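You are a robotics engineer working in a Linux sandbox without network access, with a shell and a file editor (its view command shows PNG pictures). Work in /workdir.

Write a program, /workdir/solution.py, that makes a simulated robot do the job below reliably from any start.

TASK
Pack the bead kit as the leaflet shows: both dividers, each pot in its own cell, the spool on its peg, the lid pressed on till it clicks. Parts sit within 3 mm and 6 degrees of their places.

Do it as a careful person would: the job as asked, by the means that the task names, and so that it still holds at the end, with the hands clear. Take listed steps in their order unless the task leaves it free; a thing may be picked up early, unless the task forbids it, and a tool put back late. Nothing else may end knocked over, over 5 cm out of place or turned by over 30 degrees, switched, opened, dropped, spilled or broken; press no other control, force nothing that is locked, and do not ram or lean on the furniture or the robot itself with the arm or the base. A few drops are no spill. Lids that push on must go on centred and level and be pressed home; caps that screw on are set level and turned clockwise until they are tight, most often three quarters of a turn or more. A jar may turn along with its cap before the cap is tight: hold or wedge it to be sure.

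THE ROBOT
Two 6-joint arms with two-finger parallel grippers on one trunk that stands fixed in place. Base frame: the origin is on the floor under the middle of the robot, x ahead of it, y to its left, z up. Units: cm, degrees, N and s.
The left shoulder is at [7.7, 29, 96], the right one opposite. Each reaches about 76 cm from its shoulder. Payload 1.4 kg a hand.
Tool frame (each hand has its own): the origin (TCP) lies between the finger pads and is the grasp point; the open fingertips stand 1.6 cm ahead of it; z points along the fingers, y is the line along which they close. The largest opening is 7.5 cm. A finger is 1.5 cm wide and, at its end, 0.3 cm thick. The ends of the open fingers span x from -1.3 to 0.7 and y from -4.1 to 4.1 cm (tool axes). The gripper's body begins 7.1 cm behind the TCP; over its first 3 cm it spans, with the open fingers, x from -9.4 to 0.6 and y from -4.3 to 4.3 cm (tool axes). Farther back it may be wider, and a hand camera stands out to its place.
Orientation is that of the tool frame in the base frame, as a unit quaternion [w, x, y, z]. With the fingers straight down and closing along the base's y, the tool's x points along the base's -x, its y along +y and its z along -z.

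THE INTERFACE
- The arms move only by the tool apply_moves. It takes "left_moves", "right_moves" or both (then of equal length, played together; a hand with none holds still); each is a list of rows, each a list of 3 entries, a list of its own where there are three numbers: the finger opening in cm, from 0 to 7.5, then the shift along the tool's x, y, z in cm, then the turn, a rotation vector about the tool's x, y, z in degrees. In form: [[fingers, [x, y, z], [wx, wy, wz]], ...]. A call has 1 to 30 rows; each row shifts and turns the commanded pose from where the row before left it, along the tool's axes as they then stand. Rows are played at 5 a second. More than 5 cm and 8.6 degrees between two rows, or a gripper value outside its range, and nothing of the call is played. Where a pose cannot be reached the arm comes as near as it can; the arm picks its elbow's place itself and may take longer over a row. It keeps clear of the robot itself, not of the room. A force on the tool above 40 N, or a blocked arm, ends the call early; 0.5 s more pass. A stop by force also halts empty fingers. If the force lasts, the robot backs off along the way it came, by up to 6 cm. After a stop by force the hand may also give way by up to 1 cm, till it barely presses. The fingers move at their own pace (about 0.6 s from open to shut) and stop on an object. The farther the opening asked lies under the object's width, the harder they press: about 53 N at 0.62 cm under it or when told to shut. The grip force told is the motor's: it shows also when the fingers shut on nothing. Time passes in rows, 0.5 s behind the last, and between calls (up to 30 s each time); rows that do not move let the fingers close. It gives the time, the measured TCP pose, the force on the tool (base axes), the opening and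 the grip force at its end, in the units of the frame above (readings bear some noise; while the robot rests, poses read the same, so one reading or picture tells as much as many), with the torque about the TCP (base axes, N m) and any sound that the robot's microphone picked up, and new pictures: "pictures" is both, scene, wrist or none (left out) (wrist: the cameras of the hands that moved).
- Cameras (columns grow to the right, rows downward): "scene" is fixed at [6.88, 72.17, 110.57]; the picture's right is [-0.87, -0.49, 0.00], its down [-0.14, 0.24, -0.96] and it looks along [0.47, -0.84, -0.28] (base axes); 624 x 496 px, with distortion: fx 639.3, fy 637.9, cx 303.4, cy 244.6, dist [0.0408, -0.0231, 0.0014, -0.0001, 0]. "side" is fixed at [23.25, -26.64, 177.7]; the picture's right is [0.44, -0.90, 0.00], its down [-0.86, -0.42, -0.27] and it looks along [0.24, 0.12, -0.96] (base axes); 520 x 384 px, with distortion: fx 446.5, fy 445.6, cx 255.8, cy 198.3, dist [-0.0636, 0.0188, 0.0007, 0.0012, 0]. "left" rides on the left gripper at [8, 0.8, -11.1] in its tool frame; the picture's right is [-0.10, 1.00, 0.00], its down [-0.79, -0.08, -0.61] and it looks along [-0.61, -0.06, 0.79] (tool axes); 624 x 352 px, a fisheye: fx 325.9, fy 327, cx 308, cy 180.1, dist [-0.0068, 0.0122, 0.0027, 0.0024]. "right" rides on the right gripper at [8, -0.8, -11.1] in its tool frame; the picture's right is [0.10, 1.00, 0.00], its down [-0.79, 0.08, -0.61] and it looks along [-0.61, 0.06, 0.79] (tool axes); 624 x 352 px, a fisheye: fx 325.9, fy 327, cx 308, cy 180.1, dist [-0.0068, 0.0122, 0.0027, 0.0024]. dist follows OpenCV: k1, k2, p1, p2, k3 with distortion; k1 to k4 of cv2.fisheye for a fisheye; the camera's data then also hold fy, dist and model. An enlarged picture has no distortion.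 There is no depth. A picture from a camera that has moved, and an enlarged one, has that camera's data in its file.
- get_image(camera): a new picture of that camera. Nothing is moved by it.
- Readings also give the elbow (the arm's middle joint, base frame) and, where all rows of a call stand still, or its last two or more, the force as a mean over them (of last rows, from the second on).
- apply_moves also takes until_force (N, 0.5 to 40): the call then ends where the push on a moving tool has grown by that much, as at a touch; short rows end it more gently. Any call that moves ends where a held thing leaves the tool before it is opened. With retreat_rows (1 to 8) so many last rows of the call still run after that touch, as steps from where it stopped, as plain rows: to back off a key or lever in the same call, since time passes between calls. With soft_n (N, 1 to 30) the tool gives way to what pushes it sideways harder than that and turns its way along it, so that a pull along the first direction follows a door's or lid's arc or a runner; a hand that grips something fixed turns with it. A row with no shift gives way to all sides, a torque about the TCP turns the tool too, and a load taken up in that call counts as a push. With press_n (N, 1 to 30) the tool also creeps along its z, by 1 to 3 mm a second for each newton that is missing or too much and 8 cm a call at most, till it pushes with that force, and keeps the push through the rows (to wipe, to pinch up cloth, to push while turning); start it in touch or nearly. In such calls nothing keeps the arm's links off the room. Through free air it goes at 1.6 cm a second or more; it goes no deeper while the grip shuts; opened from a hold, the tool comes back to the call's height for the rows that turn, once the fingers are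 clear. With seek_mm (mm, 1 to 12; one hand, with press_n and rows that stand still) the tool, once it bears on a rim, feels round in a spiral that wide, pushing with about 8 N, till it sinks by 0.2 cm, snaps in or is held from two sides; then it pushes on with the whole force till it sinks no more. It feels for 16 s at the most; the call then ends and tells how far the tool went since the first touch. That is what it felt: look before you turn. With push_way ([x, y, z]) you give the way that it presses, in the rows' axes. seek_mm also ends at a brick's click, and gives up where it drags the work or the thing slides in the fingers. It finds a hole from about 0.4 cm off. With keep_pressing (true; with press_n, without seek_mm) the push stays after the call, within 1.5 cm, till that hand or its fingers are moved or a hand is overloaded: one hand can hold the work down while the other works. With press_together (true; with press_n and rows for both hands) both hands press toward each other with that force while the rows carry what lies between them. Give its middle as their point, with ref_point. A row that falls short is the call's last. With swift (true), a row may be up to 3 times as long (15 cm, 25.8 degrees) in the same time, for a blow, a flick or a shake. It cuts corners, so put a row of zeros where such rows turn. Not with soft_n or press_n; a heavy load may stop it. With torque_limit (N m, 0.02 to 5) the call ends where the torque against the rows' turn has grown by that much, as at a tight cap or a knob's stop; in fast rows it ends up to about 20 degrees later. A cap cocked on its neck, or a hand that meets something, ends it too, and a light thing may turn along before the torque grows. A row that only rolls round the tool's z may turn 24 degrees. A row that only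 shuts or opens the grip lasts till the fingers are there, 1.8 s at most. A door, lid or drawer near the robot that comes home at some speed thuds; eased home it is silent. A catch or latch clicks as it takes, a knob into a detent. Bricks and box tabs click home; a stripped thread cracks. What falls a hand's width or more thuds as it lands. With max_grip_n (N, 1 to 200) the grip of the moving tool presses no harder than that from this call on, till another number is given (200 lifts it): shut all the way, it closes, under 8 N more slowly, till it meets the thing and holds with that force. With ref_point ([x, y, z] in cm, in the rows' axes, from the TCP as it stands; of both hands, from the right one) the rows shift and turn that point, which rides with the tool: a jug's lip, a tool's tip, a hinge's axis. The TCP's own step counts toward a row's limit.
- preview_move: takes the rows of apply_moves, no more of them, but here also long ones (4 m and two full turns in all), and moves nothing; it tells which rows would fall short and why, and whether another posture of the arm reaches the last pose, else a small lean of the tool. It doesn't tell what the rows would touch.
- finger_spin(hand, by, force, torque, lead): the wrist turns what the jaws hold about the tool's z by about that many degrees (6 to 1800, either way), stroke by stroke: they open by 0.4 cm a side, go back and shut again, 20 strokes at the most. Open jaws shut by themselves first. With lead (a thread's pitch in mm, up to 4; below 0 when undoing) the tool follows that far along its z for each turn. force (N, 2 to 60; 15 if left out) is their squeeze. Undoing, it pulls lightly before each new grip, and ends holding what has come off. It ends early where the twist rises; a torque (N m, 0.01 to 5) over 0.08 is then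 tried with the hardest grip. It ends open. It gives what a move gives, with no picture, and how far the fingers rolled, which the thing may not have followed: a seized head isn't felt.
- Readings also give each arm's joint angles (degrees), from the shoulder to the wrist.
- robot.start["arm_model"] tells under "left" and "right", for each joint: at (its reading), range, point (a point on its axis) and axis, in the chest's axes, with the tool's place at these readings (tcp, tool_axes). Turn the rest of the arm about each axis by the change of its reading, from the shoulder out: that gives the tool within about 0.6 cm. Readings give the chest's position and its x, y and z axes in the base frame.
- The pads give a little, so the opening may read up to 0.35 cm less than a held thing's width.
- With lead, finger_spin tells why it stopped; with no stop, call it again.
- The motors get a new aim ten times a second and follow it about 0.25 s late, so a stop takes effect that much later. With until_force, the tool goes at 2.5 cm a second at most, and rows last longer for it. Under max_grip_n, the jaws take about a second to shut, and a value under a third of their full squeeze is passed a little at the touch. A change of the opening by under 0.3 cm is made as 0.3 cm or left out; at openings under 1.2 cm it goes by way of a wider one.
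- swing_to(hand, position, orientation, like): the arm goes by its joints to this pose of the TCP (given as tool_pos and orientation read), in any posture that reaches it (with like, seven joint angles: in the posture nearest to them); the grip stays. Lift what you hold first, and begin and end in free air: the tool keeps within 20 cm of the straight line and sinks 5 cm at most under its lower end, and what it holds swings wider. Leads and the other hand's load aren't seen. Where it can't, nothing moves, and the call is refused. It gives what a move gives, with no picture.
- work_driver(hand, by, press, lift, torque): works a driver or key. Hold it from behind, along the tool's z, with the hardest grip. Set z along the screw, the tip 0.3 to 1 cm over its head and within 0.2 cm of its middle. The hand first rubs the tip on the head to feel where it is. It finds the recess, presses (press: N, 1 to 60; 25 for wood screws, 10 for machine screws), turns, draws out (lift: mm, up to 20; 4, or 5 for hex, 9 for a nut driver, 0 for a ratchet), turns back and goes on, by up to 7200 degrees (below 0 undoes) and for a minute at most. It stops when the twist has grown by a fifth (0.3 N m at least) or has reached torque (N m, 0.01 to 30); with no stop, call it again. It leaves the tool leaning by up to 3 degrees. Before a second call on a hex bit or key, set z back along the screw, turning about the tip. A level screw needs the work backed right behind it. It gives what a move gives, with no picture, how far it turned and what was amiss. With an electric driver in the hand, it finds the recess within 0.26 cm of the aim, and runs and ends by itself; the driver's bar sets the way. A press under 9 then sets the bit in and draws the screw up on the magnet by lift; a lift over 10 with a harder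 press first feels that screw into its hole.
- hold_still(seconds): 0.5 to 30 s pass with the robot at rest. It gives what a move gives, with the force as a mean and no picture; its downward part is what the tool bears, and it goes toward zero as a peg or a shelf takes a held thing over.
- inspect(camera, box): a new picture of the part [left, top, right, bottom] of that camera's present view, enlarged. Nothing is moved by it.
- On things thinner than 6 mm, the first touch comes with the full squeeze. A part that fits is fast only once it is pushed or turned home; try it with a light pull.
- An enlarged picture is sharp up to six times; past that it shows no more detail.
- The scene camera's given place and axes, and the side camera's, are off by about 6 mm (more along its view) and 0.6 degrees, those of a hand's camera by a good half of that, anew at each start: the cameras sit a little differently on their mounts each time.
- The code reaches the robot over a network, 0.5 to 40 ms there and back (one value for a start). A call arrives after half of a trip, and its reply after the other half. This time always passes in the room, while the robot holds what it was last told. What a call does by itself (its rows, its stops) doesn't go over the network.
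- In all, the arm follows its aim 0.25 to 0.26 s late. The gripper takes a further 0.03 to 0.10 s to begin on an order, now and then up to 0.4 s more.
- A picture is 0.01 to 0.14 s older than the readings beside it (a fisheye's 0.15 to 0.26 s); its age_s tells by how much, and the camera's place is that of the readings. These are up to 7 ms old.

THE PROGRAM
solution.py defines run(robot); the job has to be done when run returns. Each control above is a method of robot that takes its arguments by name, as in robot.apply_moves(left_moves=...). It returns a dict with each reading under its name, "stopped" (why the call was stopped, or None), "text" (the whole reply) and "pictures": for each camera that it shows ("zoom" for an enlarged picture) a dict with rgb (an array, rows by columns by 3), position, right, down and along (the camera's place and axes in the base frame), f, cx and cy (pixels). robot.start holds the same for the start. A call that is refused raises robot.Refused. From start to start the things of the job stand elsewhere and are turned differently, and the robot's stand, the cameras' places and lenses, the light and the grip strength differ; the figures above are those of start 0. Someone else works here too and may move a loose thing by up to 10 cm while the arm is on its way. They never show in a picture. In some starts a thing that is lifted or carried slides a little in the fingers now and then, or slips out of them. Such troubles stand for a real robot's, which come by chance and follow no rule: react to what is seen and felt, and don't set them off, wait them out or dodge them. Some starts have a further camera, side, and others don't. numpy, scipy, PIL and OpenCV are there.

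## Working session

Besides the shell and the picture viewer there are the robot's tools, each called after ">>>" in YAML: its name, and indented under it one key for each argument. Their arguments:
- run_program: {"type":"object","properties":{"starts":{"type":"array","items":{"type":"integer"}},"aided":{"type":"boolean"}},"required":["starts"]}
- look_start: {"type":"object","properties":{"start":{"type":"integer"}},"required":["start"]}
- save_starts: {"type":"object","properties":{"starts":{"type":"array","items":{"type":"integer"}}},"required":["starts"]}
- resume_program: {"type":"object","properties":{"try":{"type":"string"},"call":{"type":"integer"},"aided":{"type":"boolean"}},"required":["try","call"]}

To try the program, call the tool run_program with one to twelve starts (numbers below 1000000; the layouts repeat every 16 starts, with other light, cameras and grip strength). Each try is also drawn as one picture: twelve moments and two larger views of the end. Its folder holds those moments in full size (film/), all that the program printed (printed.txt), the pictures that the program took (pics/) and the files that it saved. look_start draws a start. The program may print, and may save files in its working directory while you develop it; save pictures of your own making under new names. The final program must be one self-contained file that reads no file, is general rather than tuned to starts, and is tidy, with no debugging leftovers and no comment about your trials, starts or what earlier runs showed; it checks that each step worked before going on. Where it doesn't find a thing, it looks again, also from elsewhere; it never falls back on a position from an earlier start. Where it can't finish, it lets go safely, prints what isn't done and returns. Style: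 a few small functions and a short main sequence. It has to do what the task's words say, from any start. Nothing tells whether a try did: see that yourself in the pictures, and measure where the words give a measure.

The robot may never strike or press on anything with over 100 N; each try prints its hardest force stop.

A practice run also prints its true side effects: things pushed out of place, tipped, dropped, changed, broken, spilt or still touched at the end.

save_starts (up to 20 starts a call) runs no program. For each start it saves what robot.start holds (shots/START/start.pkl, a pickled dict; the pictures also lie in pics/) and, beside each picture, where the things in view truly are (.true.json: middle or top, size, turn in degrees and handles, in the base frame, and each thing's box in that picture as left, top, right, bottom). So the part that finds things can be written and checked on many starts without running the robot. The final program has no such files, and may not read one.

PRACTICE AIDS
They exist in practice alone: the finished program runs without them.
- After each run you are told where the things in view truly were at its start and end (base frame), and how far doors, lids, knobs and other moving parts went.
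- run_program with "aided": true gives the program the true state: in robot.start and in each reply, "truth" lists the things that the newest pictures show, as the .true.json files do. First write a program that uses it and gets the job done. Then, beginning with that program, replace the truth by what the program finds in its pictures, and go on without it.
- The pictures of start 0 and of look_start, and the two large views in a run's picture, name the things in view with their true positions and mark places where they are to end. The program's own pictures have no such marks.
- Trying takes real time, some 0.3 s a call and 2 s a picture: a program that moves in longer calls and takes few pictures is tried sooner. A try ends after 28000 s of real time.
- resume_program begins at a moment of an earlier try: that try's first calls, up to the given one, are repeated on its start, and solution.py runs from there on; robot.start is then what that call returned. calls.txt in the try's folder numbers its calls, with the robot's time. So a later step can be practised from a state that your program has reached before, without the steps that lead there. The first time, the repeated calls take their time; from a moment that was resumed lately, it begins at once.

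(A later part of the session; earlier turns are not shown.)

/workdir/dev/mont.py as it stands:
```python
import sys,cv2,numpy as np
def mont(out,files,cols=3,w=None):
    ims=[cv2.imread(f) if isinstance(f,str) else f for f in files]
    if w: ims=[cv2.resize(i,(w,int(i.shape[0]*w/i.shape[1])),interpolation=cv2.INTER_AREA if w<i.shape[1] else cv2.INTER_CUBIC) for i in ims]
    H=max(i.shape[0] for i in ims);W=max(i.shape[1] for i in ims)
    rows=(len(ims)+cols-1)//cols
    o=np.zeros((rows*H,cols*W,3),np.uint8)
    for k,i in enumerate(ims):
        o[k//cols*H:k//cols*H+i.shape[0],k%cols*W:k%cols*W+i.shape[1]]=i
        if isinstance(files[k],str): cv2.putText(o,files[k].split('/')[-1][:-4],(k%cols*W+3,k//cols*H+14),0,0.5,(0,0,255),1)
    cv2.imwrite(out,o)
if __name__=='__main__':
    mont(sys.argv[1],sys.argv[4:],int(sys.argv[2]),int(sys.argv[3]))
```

```bash
cd /workdir && cat src/e_job.py
```

```text
# ---------------------------------------------------------------- knowing where things are

class Bench:
    """The two hands and what is known of the things on the table."""

    def __init__(self, robot):
        self.hands = [Hand(robot, 'left'), Hand(robot, 'right')]
        self.case, self.dividers, self.pots, self.spool, self.lid = make_kit()
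        self.rack = Thing('rack', (16, 10, 1.2), [], [], [])
        self.loose = [self.lid, self.spool, *self.pots, *self.dividers[::-1]]
        self.packed = []
        self.table, self.front = TABLE, None
        self.sightings = []  # for each place of the case: (hand, joint readings, its pose seen from the tool)

    def other(self, hand):
        return self.hands[hand is self.hands[0]]

    def use(self, hand):
        self.other(hand).park()
        return hand

    def level(self, thing):
        return self.table + 0.6 * (thing in self.dividers)

    def obstacles(self, thing):
        for other in self.packed:
            other.pose = self.case.pose @ other.seat
        return [other for other in (*self.loose, *self.packed, self.case, self.rack) if other is not thing]

    def overview(self, hand):
        self.use(hand).opening = 0
        views = []
        for perch in (hand.perch(34, 40, 30, 5), hand.perch(24, -10, 28)):
            hand.travel(perch)
            views.append(hand.look())
        return views

    def survey(self):
        """Finds the loose things and the table's front edge from above."""
        views = [view for hand in self.hands for view in self.overview(hand)]
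        long, short = self.dividers
        for thing in self.loose:
            if thing is long:
                where = short.pose[:3, 3], (7, 1.5), yaw_of(short.pose) + np.arange(-6, 7, 3)
            else:
                where = ((50, -9, self.table), (28, 39)) if thing.round else ((50, 15, self.level(thing)), (28, 35))
            thing.pose, score = search(views, thing, *where)
            note(thing.name, six(thing.pose), score)
        xs = np.arange(15, 50, 0.5)
        wood = evidence(views, [(self.table, [WOOD])], xs, np.arange(-25, 25, 0.5))
        self.front = xs[np.argmax(np.median(wood, axis=0) > 0)]
        if self.rack.pose is None:
            self.rack.pose = pose(*(long.pose + short.pose)[:2, 3] / 2, self.table, rz=yaw_of(short.pose))
        note('front', self.front)

    def calibrate(self):
        """Works out each arm's joint offsets from how its camera sees the case in several postures."""
        case = self.case
        self.sightings.append([])
        for hand in self.hands:
            self.use(hand).opening = 0
            for turn, height, pitch in ((0, 28, 5), (55, 22, -5), (-55, 21, 20)):
                hand.travel(viewpoint(hand, case.pose[:3, 3], turn, height, pitch))
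                guess = case.pose
                if len(self.sightings) == 1:
                    guess = search([hand.look()], case, guess[:3, 3], 8, yaw_of(guess) + np.arange(-15, 16, 3))[0]
                view = hand.look(around(case, guess, 2))
                seen, support = max((refine([view], case, guess @ pose(rz=half), (2, 2, 3, 6, 6, 8), 2) for half in (0, 180)),
                                    key=lambda fit: fit[1])
                note('calibrate', hand.side, six(seen), support)
                if support > 0.75:
                    self.sightings[-1].append((hand, hand.q, inv(hand.pose) @ seen))
                    self.solve_offsets()

    def solve_offsets(self):
        def misses(x):
            for k, hand in enumerate(self.hands):
                hand.offset = x[6 * k:6 * k + 6]
            found = [x[:12] / 2.5, x[12:13] / 0.7]
            for sightings, (dx, dy, turn) in zip(self.sightings, x[13:].reshape(-1, 3)):
                for number, (hand, q, seen) in enumerate(sightings):
                    T = hand.pose_at(q) @ seen
                    if number == 0:
                        self.case.pose = flat(T, TABLE + x[12]) @ pose(dx, dy, rz=turn)
                    found.append(gap(T, self.case.pose) / [0.12, 0.12, 0.12, 0.3, 0.3, 0.2])
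            return np.concatenate(found)

        start = np.r_[self.hands[0].offset, self.hands[1].offset, self.table - TABLE, np.zeros(3 * len(self.sightings))]
        x = least_squares(misses, start, loss='soft_l1', f_scale=2, max_nfev=15).x
        m = misses(x)
        self.table = TABLE + x[12]
        if len(self.sightings[-1]) == 6: note('offsets', x[:13], 'rms', np.sqrt(np.mean(m[13:] ** 2)), 'max', abs(m[13:]).max())

    def sight(self, hand, thing, span=2.5):
        """Measures a thing near its last place; True if it is there."""
        view = hand.look(around(thing, thing.pose, span) if span < 5 else None)
        yaws = yaw_of(thing.pose) + np.arange(-3 * span, 3 * span + 1, 1.5)
        guess, score = search([view], thing, (*thing.pose[:2, 3], self.level(thing)), span, yaws)
        if thing.round:
            guess = guess @ pose(rz=yaw_of(thing.pose))
        seen, support = refine([view], thing, guess, (2, 2, 0.05 if thing in self.dividers else 0.2, 0.3, 0.3, 8))
        note('sight', thing.name, six(seen), 'moved', gap(thing.pose, seen)[:3], 'score', score, 'support', support)
        if support > 0.5:
            thing.pose = seen
        return support > 0.5

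    def observe(self, hand, thing):
        """Measures the case, and a thing in or over it, with both cameras. Gives the thing's pose in the case."""
        case, views = self.case, []
        guess = hand.pose @ hand.hold if hand.held else case.pose @ thing.seat
        points = np.vstack([around(case, case.pose, 0.8), around(thing, guess, 0.8)])
        for eye, slack in ((hand, (1, 1, 0.15, 0.3, 0.3, 4)), (self.other(hand), (1.5, 1.5, 1, 0.5, 0.5, 1))):
            view = eye.look(points)
            seen, support = refine([view], case, flat(case.pose, self.table), slack, 1.2)
            note('  case', eye.side, gap(case.pose, seen), 'support', support)
            if support < 0.4:
                raise Trouble('the case is not where it was')
            if eye is hand:
                case.pose = seen
            view.camera = case.pose @ inv(seen) @ view.camera
            views.append(view)
        slack = (0.5, 0.2, 0.4, 1.5, 8, 1.5) if hand.held else (0.5, 0.5, 0.2, 2, 2, 2)
        seen, support = refine(views, thing, guess, slack, 0.7)
        note('SEEN', thing.name, six(inv(case.pose @ thing.seat) @ seen), 'change', six(inv(guess) @ seen), 'support', support)
        if support > 0.4 and hand.held:
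            hand.hold = inv(hand.pose) @ seen
        return inv(case.pose) @ seen


def viewpoint(hand, target, turn, height, pitch):
    """A pose from which the hand's camera sees a point from about this side, height and slant."""
    for share in (1, 0.6, 0.3, 0):
        for slant in range(pitch, 45, 5):
            away = height / np.cos(np.radians(25 + slant))
            T = (pose(*target) @ tool(0, 0, 0, hand.bearing(target) + share * turn, slant)
                 @ pose(0.42 * away - 8, 0, 11.1 - 0.91 * away))
            if hand.effort(T, 0, []) < 4:
                return T
    raise Trouble('the case is out of reach')


# ---------------------------------------------------------------- moving things

def stretch(bench, point):
    """How far the two arms have to stretch to work at a point."""
    left, right = (norm(hand.base - point) for hand in bench.hands)
    return (max(0, left - 43) / 3) ** 2 + (max(0, right - 45) / 5) ** 2


def in_the_way(bench, thing, T):
    """What keeps a thing from standing at a pose; the rack stands for the table's edge too."""
    length, width, _ = thing.size
    covered = place(T, [[x, y, 1] for x in np.linspace(-length, length, 9) / 2 for y in np.linspace(-width, width, 5) / 2])
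    if covered[:, 0].min() < bench.front + 2:
        return [bench.rack]
    return [other for other in bench.obstacles(thing)
            if (other not in bench.packed or thing is not bench.case) and distance(covered, other).min() < 2.5]


def table_points(bench):
    return [np.array([x, y]) for x in np.arange(bench.front + 4, 56) for y in np.arange(-36, 30)]


def free_spots(bench, thing, cost):
    """Free places on the table for a thing, the cheapest for each of its headings, as (cost, pose) pairs."""
    points, spots = sorted(table_points(bench), key=cost), []
    for yaw in [0] if thing.round else range(0, 180, 30):
        for point in points:
            T = pose(*point, bench.table, rz=yaw)
            if not in_the_way(bench, thing, T):
                spots += [(cost(point), turned) for turned in thing.turned(T)]
                break
    return spots


def plan(bench, thing, targets, pitches, least=np.inf):
    """The easiest way to take a thing to one of the targets, which are (cost, pose) pairs.

    Gives the hand, the thing's pose now, the target, its pose in the hand and the width held; or None.
    """
    obstacles = [other for other in bench.obstacles(thing) if other in bench.loose or thing.round]
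    best = None
    for pitch in pitches:
        for hand in bench.hands:
            for x, y, z, yaw, width in thing.grips:
                grasp, cost, ends = tool(x, y, z, yaw, pitch) @ PAD, pitch / 10 + (width > 6), []
                for options in ([(0, T) for T in thing.turned(thing.pose)], targets):
                    if cost < least:
                        effort, T = min(((extra + hand.effort(T @ grasp, width, obstacles), T) for extra, T in options),
                                        key=lambda option: option[0])
                        cost, ends = cost + effort, ends + [T]
                if cost < least:
                    best, least = (hand, *ends, inv(grasp), width), cost
    note('plan', thing.name, least, best and (best[0].side, six(best[2])[[0, 1, 5]], 'pitch', round(np.degrees(np.arccos(min(1, -best[3][2, 2]))))))
    return best


def pick_up(bench, thing, way):
    """Takes a thing in the planned way; False if it was not there."""
    hand, thing.pose, _, hold, width = way
    bench.use(hand).opening = min(7.5, width + 3)
    hand.travel(thing.pose @ inv(hold) @ pose(z=-5))
    expected = thing.pose
    if not bench.sight(hand, thing):
        bench.sight(hand, thing, 12) or bench.survey()
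        return False
    if norm(gap(expected, thing.pose)[:2]) > 2:
        return False
    grasp = thing.pose @ inv(hold)
    hand.settle(grasp)
    stood = inv(hand.pose) @ thing.pose
    hand.grip(0)
    note('gripped', hand.width, six(inv(hand.pose) @ grasp), 'q', hand.q)
    if abs(hand.width - width) > 0.6:
        hand.grip(min(7.5, width + 3))
        hand.move(grasp @ pose(z=-5))
        return False
    hand.held, hand.hold = thing, pose(six(stood @ inv(hold))[0], 0, six(stood @ inv(hold))[2]) @ hold
    hand.glide(lifted(hand.pose, 1.5))
    hand.move(lifted(hand.pose, 2.5))
    return True


def let_go(hand):
    thing = hand.held
    thing.pose = hand.pose @ hand.hold
    hand.relax()
    hand.held = None
    hand.grip(min(7.5, hand.width + 1))
    hand.glide(lifted(hand.pose, 2))
    hand.move(lifted(hand.pose, 3.5))


def shift(bench, thing, targets):
    """Sets a thing down at one of the targets on the table."""
    for _ in range(4):
        way = plan(bench, thing, targets, range(0, 61, 10))
        if way is None:
            raise Trouble(f'the {thing.name} is out of reach')
        if pick_up(bench, thing, way):
            hand = way[0]
            view = hand.look(around(thing, hand.pose @ hand.hold, 0.8))
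            seen, support = refine([view], thing, hand.pose @ hand.hold, (0.5, 0.3, 0.2, 1.5, 1.5, 2), 0.6)
            note('hold', six(inv(hand.pose @ hand.hold) @ seen), support)
            if support > 0.5:
                hand.hold = inv(hand.pose) @ seen
            goal = way[2] @ inv(hand.hold)
            hand.travel(lifted(goal, 2))
            hand.glide(lifted(goal, 0.5))
            hand.sink(0.15 - gap(hand.pose, goal)[2])
            note('set down', gap(hand.pose, goal))
            let_go(hand)
            thing.pose = flat(thing.pose, bench.table)
            return
    raise Trouble(f'the {thing.name} could not be picked up')


def fetch(bench, thing):
    """Picks a thing up for packing, by way of the table if it stands far off. Gives the hand and the thing's seat."""
    for _ in range(6):
        way = plan(bench, thing, [(0, T) for T in thing.turned(bench.case.pose @ thing.seat)], (0, 10, 20), 8)
        if way is None:
            shift(bench, thing, free_spots(bench, thing, lambda point: norm(point - bench.case.pose[:2, 3]) / 10
                                           + stretch(bench, point)))
        elif pick_up(bench, thing, way):
            return way[0], inv(bench.case.pose) @ way[2]
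    raise Trouble(f'the {thing.name} could not be picked up')


def turn_case(bench, divider):
    """Stands the case within easy reach, with this divider's slots in line with the left arm."""
    case, hand, spots = bench.case, bench.hands[0], []
    slots = case.pose @ divider.seat
    if abs(wrap(yaw_of(slots) - hand.bearing(slots[:2, 3]), 180)) < 4 and stretch(bench, slots[:2, 3]) < 6:
        return
    for point in table_points(bench):
        if stretch(bench, point) < 12:
            for half in (0, 180):
                T = flat(pose(*point, rz=hand.bearing(point) + half) @ inv(divider.seat), bench.table)
                things = in_the_way(bench, case, T)
                if all(thing.round for thing in things):
                    spots.append((stretch(bench, point) + 2 * len(things), T, things))
    _, T, things = min(spots, key=lambda spot: spot[0])
    note('case to', six(T), 'cost', _, [thing.name for thing in things])
    for thing in things:
        shift(bench, thing, free_spots(bench, thing, lambda point: max(0, 17 - norm(point - T[:2, 3]))
                                       + norm(point - bench.hands[1].base - [34, 0]) / 20))
    shift(bench, case, [(0, T)])


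# ---------------------------------------------------------------- the steps

def take_aim(bench, hand, gate, lead, height, within):
    """Brings the held thing to where the shoulder alone lowers its leading point by height to a pose in the case."""
    for _ in range(8):
        bench.observe(hand, hand.held)
        goal, tip = bench.case.pose @ gate, hand.hold @ lead
        miss, away = hand.wrist_miss(goal, tip), gap(hand.pose @ tip, goal)
        note('AIM', miss, 'away', away, 'taps', hand.tap, 'q', hand.q)
        if abs(miss).max() > 1.3 or abs(away[2] + height) > 0.6 * height or norm(away[3:5]) > 1.5 + 1.4 * height:
            hand.settle(hand.raised(goal @ inv(tip), height))
        elif (abs(miss) > within).any():
            hand.tap_wrist(miss, 0.7 * np.array(within))
        else:
            break
    return -gap(hand.pose @ tip, goal)[2]


def pack_divider(bench, thing):
    turn_case(bench, thing)
    if len(bench.sightings) == 1:
        bench.calibrate()
    hand, seat = fetch(bench, thing)
    lead = pose(-thing.size[0] / 2)
    gate = seat @ lead @ pose(0.12, 0, 2.7, ry=-5)
    for attempt in range(4):
        hand.travel(lifted(bench.case.pose @ gate @ inv(hand.hold @ lead), 2))
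        hand.settle(hand.raised(bench.case.pose @ gate @ inv(hand.hold @ lead), 1.0))
        hand.sink(take_aim(bench, hand, gate, lead, 0.8, (0.25, 0.16, 0.3)) + 1.2)
        ends = place(inv(seat) @ bench.observe(hand, thing), [lead[:3, 3], -lead[:3, 3]])
        note('ENDS', ends.ravel(), hand.reply[hand.side + '_contact_force'])
        if abs(ends[:, 1]).max() < 0.15 and ends[:, 2].max() < 2.3:
            break
        hand.glide(lifted(hand.pose, 2))
    for height in (1.3, -0.3):
        hand.glide(lifted(bench.case.pose @ seat @ inv(hand.hold), height))
        note('down', hand.reply[hand.side + '_contact_force'])
        bench.observe(hand, thing)
    let_go(hand)
    done(bench, hand, thing)


def done(bench, hand, thing):
    note('VERIFY', thing.name, six(inv(thing.seat) @ bench.observe(hand, thing)))
    bench.loose.remove(thing)
    bench.packed.append(thing)


def pack_round(bench, thing):
    hand, seat = fetch(bench, thing)
    gate = seat @ pose(z=2.6)
    hand.travel(lifted(bench.case.pose @ gate @ inv(hand.hold), 2))
    hand.settle(hand.raised(bench.case.pose @ gate @ inv(hand.hold), 1.0))
    hand.sink(take_aim(bench, hand, gate, np.eye(4), 0.9, (0.3, 0.4, 0.8)) + 0.3)
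    hand.glide(hand.raised(bench.case.pose @ seat @ inv(hand.hold), 0.35))
    bench.observe(hand, thing)
    goal = bench.case.pose @ seat
    note('low miss', hand.wrist_miss(goal, hand.hold))
    hand.tap_wrist(np.clip(hand.wrist_miss(goal, hand.hold), -1, 1), (0.18, 0.25, 0.6))
    hand.sink(0.05 - gap(hand.pose @ hand.hold, goal)[2])
    note('down', six(inv(goal) @ hand.pose @ hand.hold))
    let_go(hand)
    done(bench, hand, thing)


def close_lid(bench, thing):
    bench.other(bench.hands[0]).look(around(bench.case, bench.case.pose, 2))
    hand, seat = fetch(bench, thing)
    at = lambda height: lifted(bench.case.pose @ seat @ inv(hand.hold), height)

    def both():
        for eye in (hand, bench.other(hand)):
            eye.look(np.vstack([around(bench.case, bench.case.pose, 0.8), around(thing, hand.pose @ hand.hold, 0.8)]))

    view = hand.look(around(thing, hand.pose @ hand.hold, 0.8))
    seen, support = refine([view], thing, hand.pose @ hand.hold, (0.5, 0.3, 0.2, 1.5, 1.5, 2), 0.6)
    note('hold', six(inv(hand.pose @ hand.hold) @ seen), support)
    hand.hold = inv(hand.pose) @ seen
    hand.travel(at(7))
    both()
    hand.settle(hand.raised(at(0.8), 2.4))
    both()
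    hand.tap_wrist(hand.wrist_miss(at(0.8), np.eye(4)), (0.15, 0.15, 0.2))
    hand.sink(-gap(hand.pose, at(0.4))[2])
    note('sunk', six(inv(at(0) @ hand.hold) @ hand.pose @ hand.hold), hand.reply[hand.side + '_contact_force'])
    both()
    start = hand.aim - hand.sag
    for depth in np.arange(0.5, 6, 0.5):
        hand.move(lifted(hand.pose_at(start), -depth))
        note('press', depth, six(inv(at(0) @ hand.hold) @ hand.pose @ hand.hold), hand.reply[hand.side + '_contact_force'])
        if hand.reply[hand.side + '_contact_force'][2] > 30:
            break
    both()
    let_go(hand)
    both()


def get_ready(robot):
    bench = Bench(robot)
    for hand in bench.hands:
        hand.park()
    found = [search(bench.overview(hand), bench.case, (50, 0, TABLE), (28, 40)) for hand in bench.hands]
    bench.case.pose, score = max(found, key=lambda pair: pair[1])
    note('case', six(bench.case.pose), score)
    for hand in bench.hands:
        bench.use(hand).travel(hand.perch(42, 20, 18))
        hand.gains = white_balance(hand.look().lens['rgb'])
        note('tips', hand.find_fingertips(), six(hand.mount))
    bench.calibrate()
    bench.survey()
    return bench


def run(robot):
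    bench = get_ready(robot)
    for thing in bench.dividers:
        pack_divider(bench, thing)
    for thing in (*bench.pots, bench.spool):
        pack_round(bench, thing)
    close_lid(bench, bench.lid)
    for hand in bench.hands:
        hand.park()
```

```bash
cd /workdir && cat dev/debug.py dev/lib.py build.sh dev/lg.sh; ls dev runs
```

```text
# ================================================================ DEBUG
import pickle, os, traceback
np.set_printoptions(precision=2, suppress=True, linewidth=220, floatmode='fixed', sign=' ')
_D = dict(plays=[], fits=[], views=[], calls=[], t=0, truth={}, out=None)
_NAMES = {'purple bead case': 'case', 'pink bead pot': 'pink pot', 'yellow bead pot': 'yellow pot', 'blue bead pot': 'blue pot', 'orange bead pot': 'orange pot', 'elastic cord spool': 'spool', 'clear case lid': 'lid', 'long divider': 'long divider', 'short divider': 'short divider'}


def note(*a):
    if _D['out']:
        print('%4.0f c%d v%d' % (_D['t'], len(_D['calls']), len(_D['views']) - 1), *['%.2f' % x if isinstance(x, (float, np.floating)) else x for x in a], file=_D['out'], flush=True)


class _Spy:
    def __init__(s, robot):
        s.r = robot; s.start = robot.start; s.Refused = robot.Refused

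    def __getattr__(s, name):
        def call(**k):
            r = getattr(s.r, name)(**k)
            _D['t'] = r.get('time', _D['t'])
            for t in r.get('truth') or []:
                if t['name'] in _NAMES: _D['truth'][_NAMES[t['name']]] = t
            _D['calls'].append((name, k, {a: b for a, b in r.items() if a != 'pictures'}))
            if name == 'apply_moves':
                extra = [l for l in r['text'].split('\n') if not l.startswith(('time', 'left_', 'right_', 'chest', 'truth', 'stops so far')) and 'joints allow' not in l]
                if r['stopped'] or extra: note('!!', str(r['stopped'])[:110], str(extra)[:200])
            return r
        return call


_View_init, _refine, _run = View.__init__, refine, run


def _view(self, picture, camera, gains):
    _View_init(self, picture, camera, gains)
    self.number = len(_D['views'])
    p = dict(picture); p['rgb'] = cv2.imencode('.png', picture['rgb'])[1]
    _D['views'].append(dict(pic=p, camera=camera, gains=gains, truth=dict(_D['truth']), t=_D['t'], call=len(_D['calls'])))


def refine(views, thing, guess, *a, **k):
    r = _refine(views, thing, guess, *a, **k)
    for view in views:
        _D['fits'].append(dict(view=view.number, views=[v.number for v in views], camera=view.camera, name=thing.name, guess=guess, args=a, kw=k, T=r[0], support=r[1]))
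    return r


_play = Arm.play


def _played(self, aims, **k):
    q, aim = self.q, self.aim
    try:
        _play(self, aims, **k)
    finally:
        _D['plays'].append(dict(side=self.side, q0=q, aim0=aim, aims=np.array(aims), q=self.q, sag=self.sag.copy(), offset=self.offset.copy(), call=len(_D['calls']), by=traceback.extract_stack()[-2].name))


def run(robot):
    View.__init__, Arm.play = _view, _played
    _D['out'] = open('out.txt', 'w')
    try:
        _run(_Spy(robot))
    except Exception:
        note(traceback.format_exc()); print(traceback.format_exc()[-300:])
    finally:
        note('end'); _D['out'] = None
        pickle.dump(_D, open('log.pkl', 'wb'))
import sys,glob,json,pickle,time,os;sys.path.insert(0,'/workdir/dev')
for f in sorted(glob.glob('/workdir/src/*.py')): exec(compile(open(f).read(),f,'exec'))
from mont import mont
np.set_printoptions(precision=2,suppress=True,linewidth=200,floatmode='fixed',sign=' ')
PAL=np.uint8([[120,120,120],[0,0,0],[200,60,150],[255,255,255],[0,200,0],[130,130,0],[180,100,255],[0,255,255],[255,120,0],[0,120,255]])
def campose(p):
    T=np.eye(4);T[:3,:3]=cv2.Rodrigues(cv2.Rodrigues(np.array([p['right'],p['down'],p['along']]).T)[0])[0];T[:3,3]=p['position'];return T
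def bgr(v): return np.clip(v.rgb[:,:,::-1],0,255).astype(np.uint8).copy()
PAL=np.uint8([[120,120,120],[0,0,0],[70,110,140],[200,60,150],[255,255,255],[0,200,0],[130,130,0],[180,100,255],[0,255,255],[255,120,0],[0,120,255]])
NAMES={'purple bead case':'case','pink bead pot':'pink pot','yellow bead pot':'yellow pot','blue bead pot':'blue pot','orange bead pot':'orange pot','elastic cord spool':'spool','clear case lid':'lid','long divider':'long divider','short divider':'short divider'}
def truths(l): return {NAMES[t['name']]:pose(*t['centre'][:2],t['foot_top_z'][0],rz=t['yaw']) for t in l if t['name'] in NAMES}
def layout(s): return truths(sum((json.load(open(f))['things'] for f in glob.glob(f'/workdir/shots/{s%16}/pics/*.true.json')),[]))
def kit():
    c,d,p,s,l=make_kit();return {t.name:t for t in [c,*d,*p,s,l]}
def draw(v,thing,T,im=None,col=(0,0,255)):
    im=bgr(v) if im is None else im
    for c,pts in thing.shapes:
        X,N=outline(v,T,pts)
        for a in v.pixels(place(T,X)):
            if np.abs(a).max()<3000: cv2.circle(im,tuple(np.round(a*8).astype(int).tolist()),6,col,-1,cv2.LINE_AA,3)
    return im
def note(*a): print(*['%.2f' % x if isinstance(x, (float, np.floating)) else x for x in a])
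def load(run):
    return pickle.load(open(glob.glob(f'/workdir/runs/*{run}/log.pkl')[-1],'rb'))
def view(D,i):
    d=D['views'][i];p=dict(d['pic']);p['rgb']=cv2.imdecode(p['rgb'],1);v=View(p,d['camera'],d['gains']);v.number=i;return v
def show(D,i,cls=False):
    v=view(D,i);im=PAL[v.classes].copy() if cls else bgr(v);K=kit();best={}
    for f in D['fits']:
        if f['view']==i and f['support']>=best.get(f['name'],f)['support']: best[f['name']]=f
    for f in best.values(): v.camera=f.get('camera',v.camera);draw(v,K[f['name']],f['T'],im)
    cv2.putText(im,'v%d '%i+' '.join('%s %.2f'%(f['name'][:5],f['support']) for f in best.values()),(5,im.shape[0]-10),0,.9,(0,255,255),2);return im
def reading(D,i):
    "last reply with joint readings before view i, and the side of the view"
    k=D['views'][i]['call'];side=D['calls'][k-1][1]['camera']
    while 'left_joint angles' not in D['calls'][k-1][2]: k-=1
    return D['calls'][k-1][2],side
#!/bin/sh
cd /workdir; cat src/*.py $1 dev/debug.py > solution.py; python3 -m py_compile solution.py
#!/bin/sh
# lg.sh run [grep -v pattern]
grep -v -E "^ +(File|~|\^)|^    |^Traceback|^$" /workdir/runs/$1/out.txt | sed -E 's/ +/ /g; s/\[ /[/g' | cut -c1-${W:-170}
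dev:
D.pkl
F.pkl
a.png
arm.py
b.png
base.py
crop.py
debug.py
fake.py
fr.py
fr2.py
kin.py
lg.sh
lib.py
mont.py
raw.py
sheet_left.png
sheet_right.png
sheet_scene.png
sheet_side.png
src_old
sv.py
t1.py
t10.py
t11.py
t2.py
t3.py
t4.py
t5.py
t6.py
t7.py
t8.py
t9.py
tab.py
u1.py
u10.py
u2.py
u3.py
u4.py
u5.py
u6.py
u7.py
u8.py
u9.py
v1.py
v2.py
v3.py
vis.py
x1.py
x2.py

runs:
002_start1
003_start0
004_start0
005_start0
005_start21
005_start38
006_start0
007_start0
008_start0
008_start11
008_start13
008_start14
008_start3
008_start4
009_start0
009_start21
009_start3
010_start0
010_start10
010_start13
010_start15
010_start2
010_start5
011_start0
011_start11
011_start13
011_start3
011_start4
011_start9
012_start13
012_start4
013_start17
013_start19
013_start20
013_start23
```

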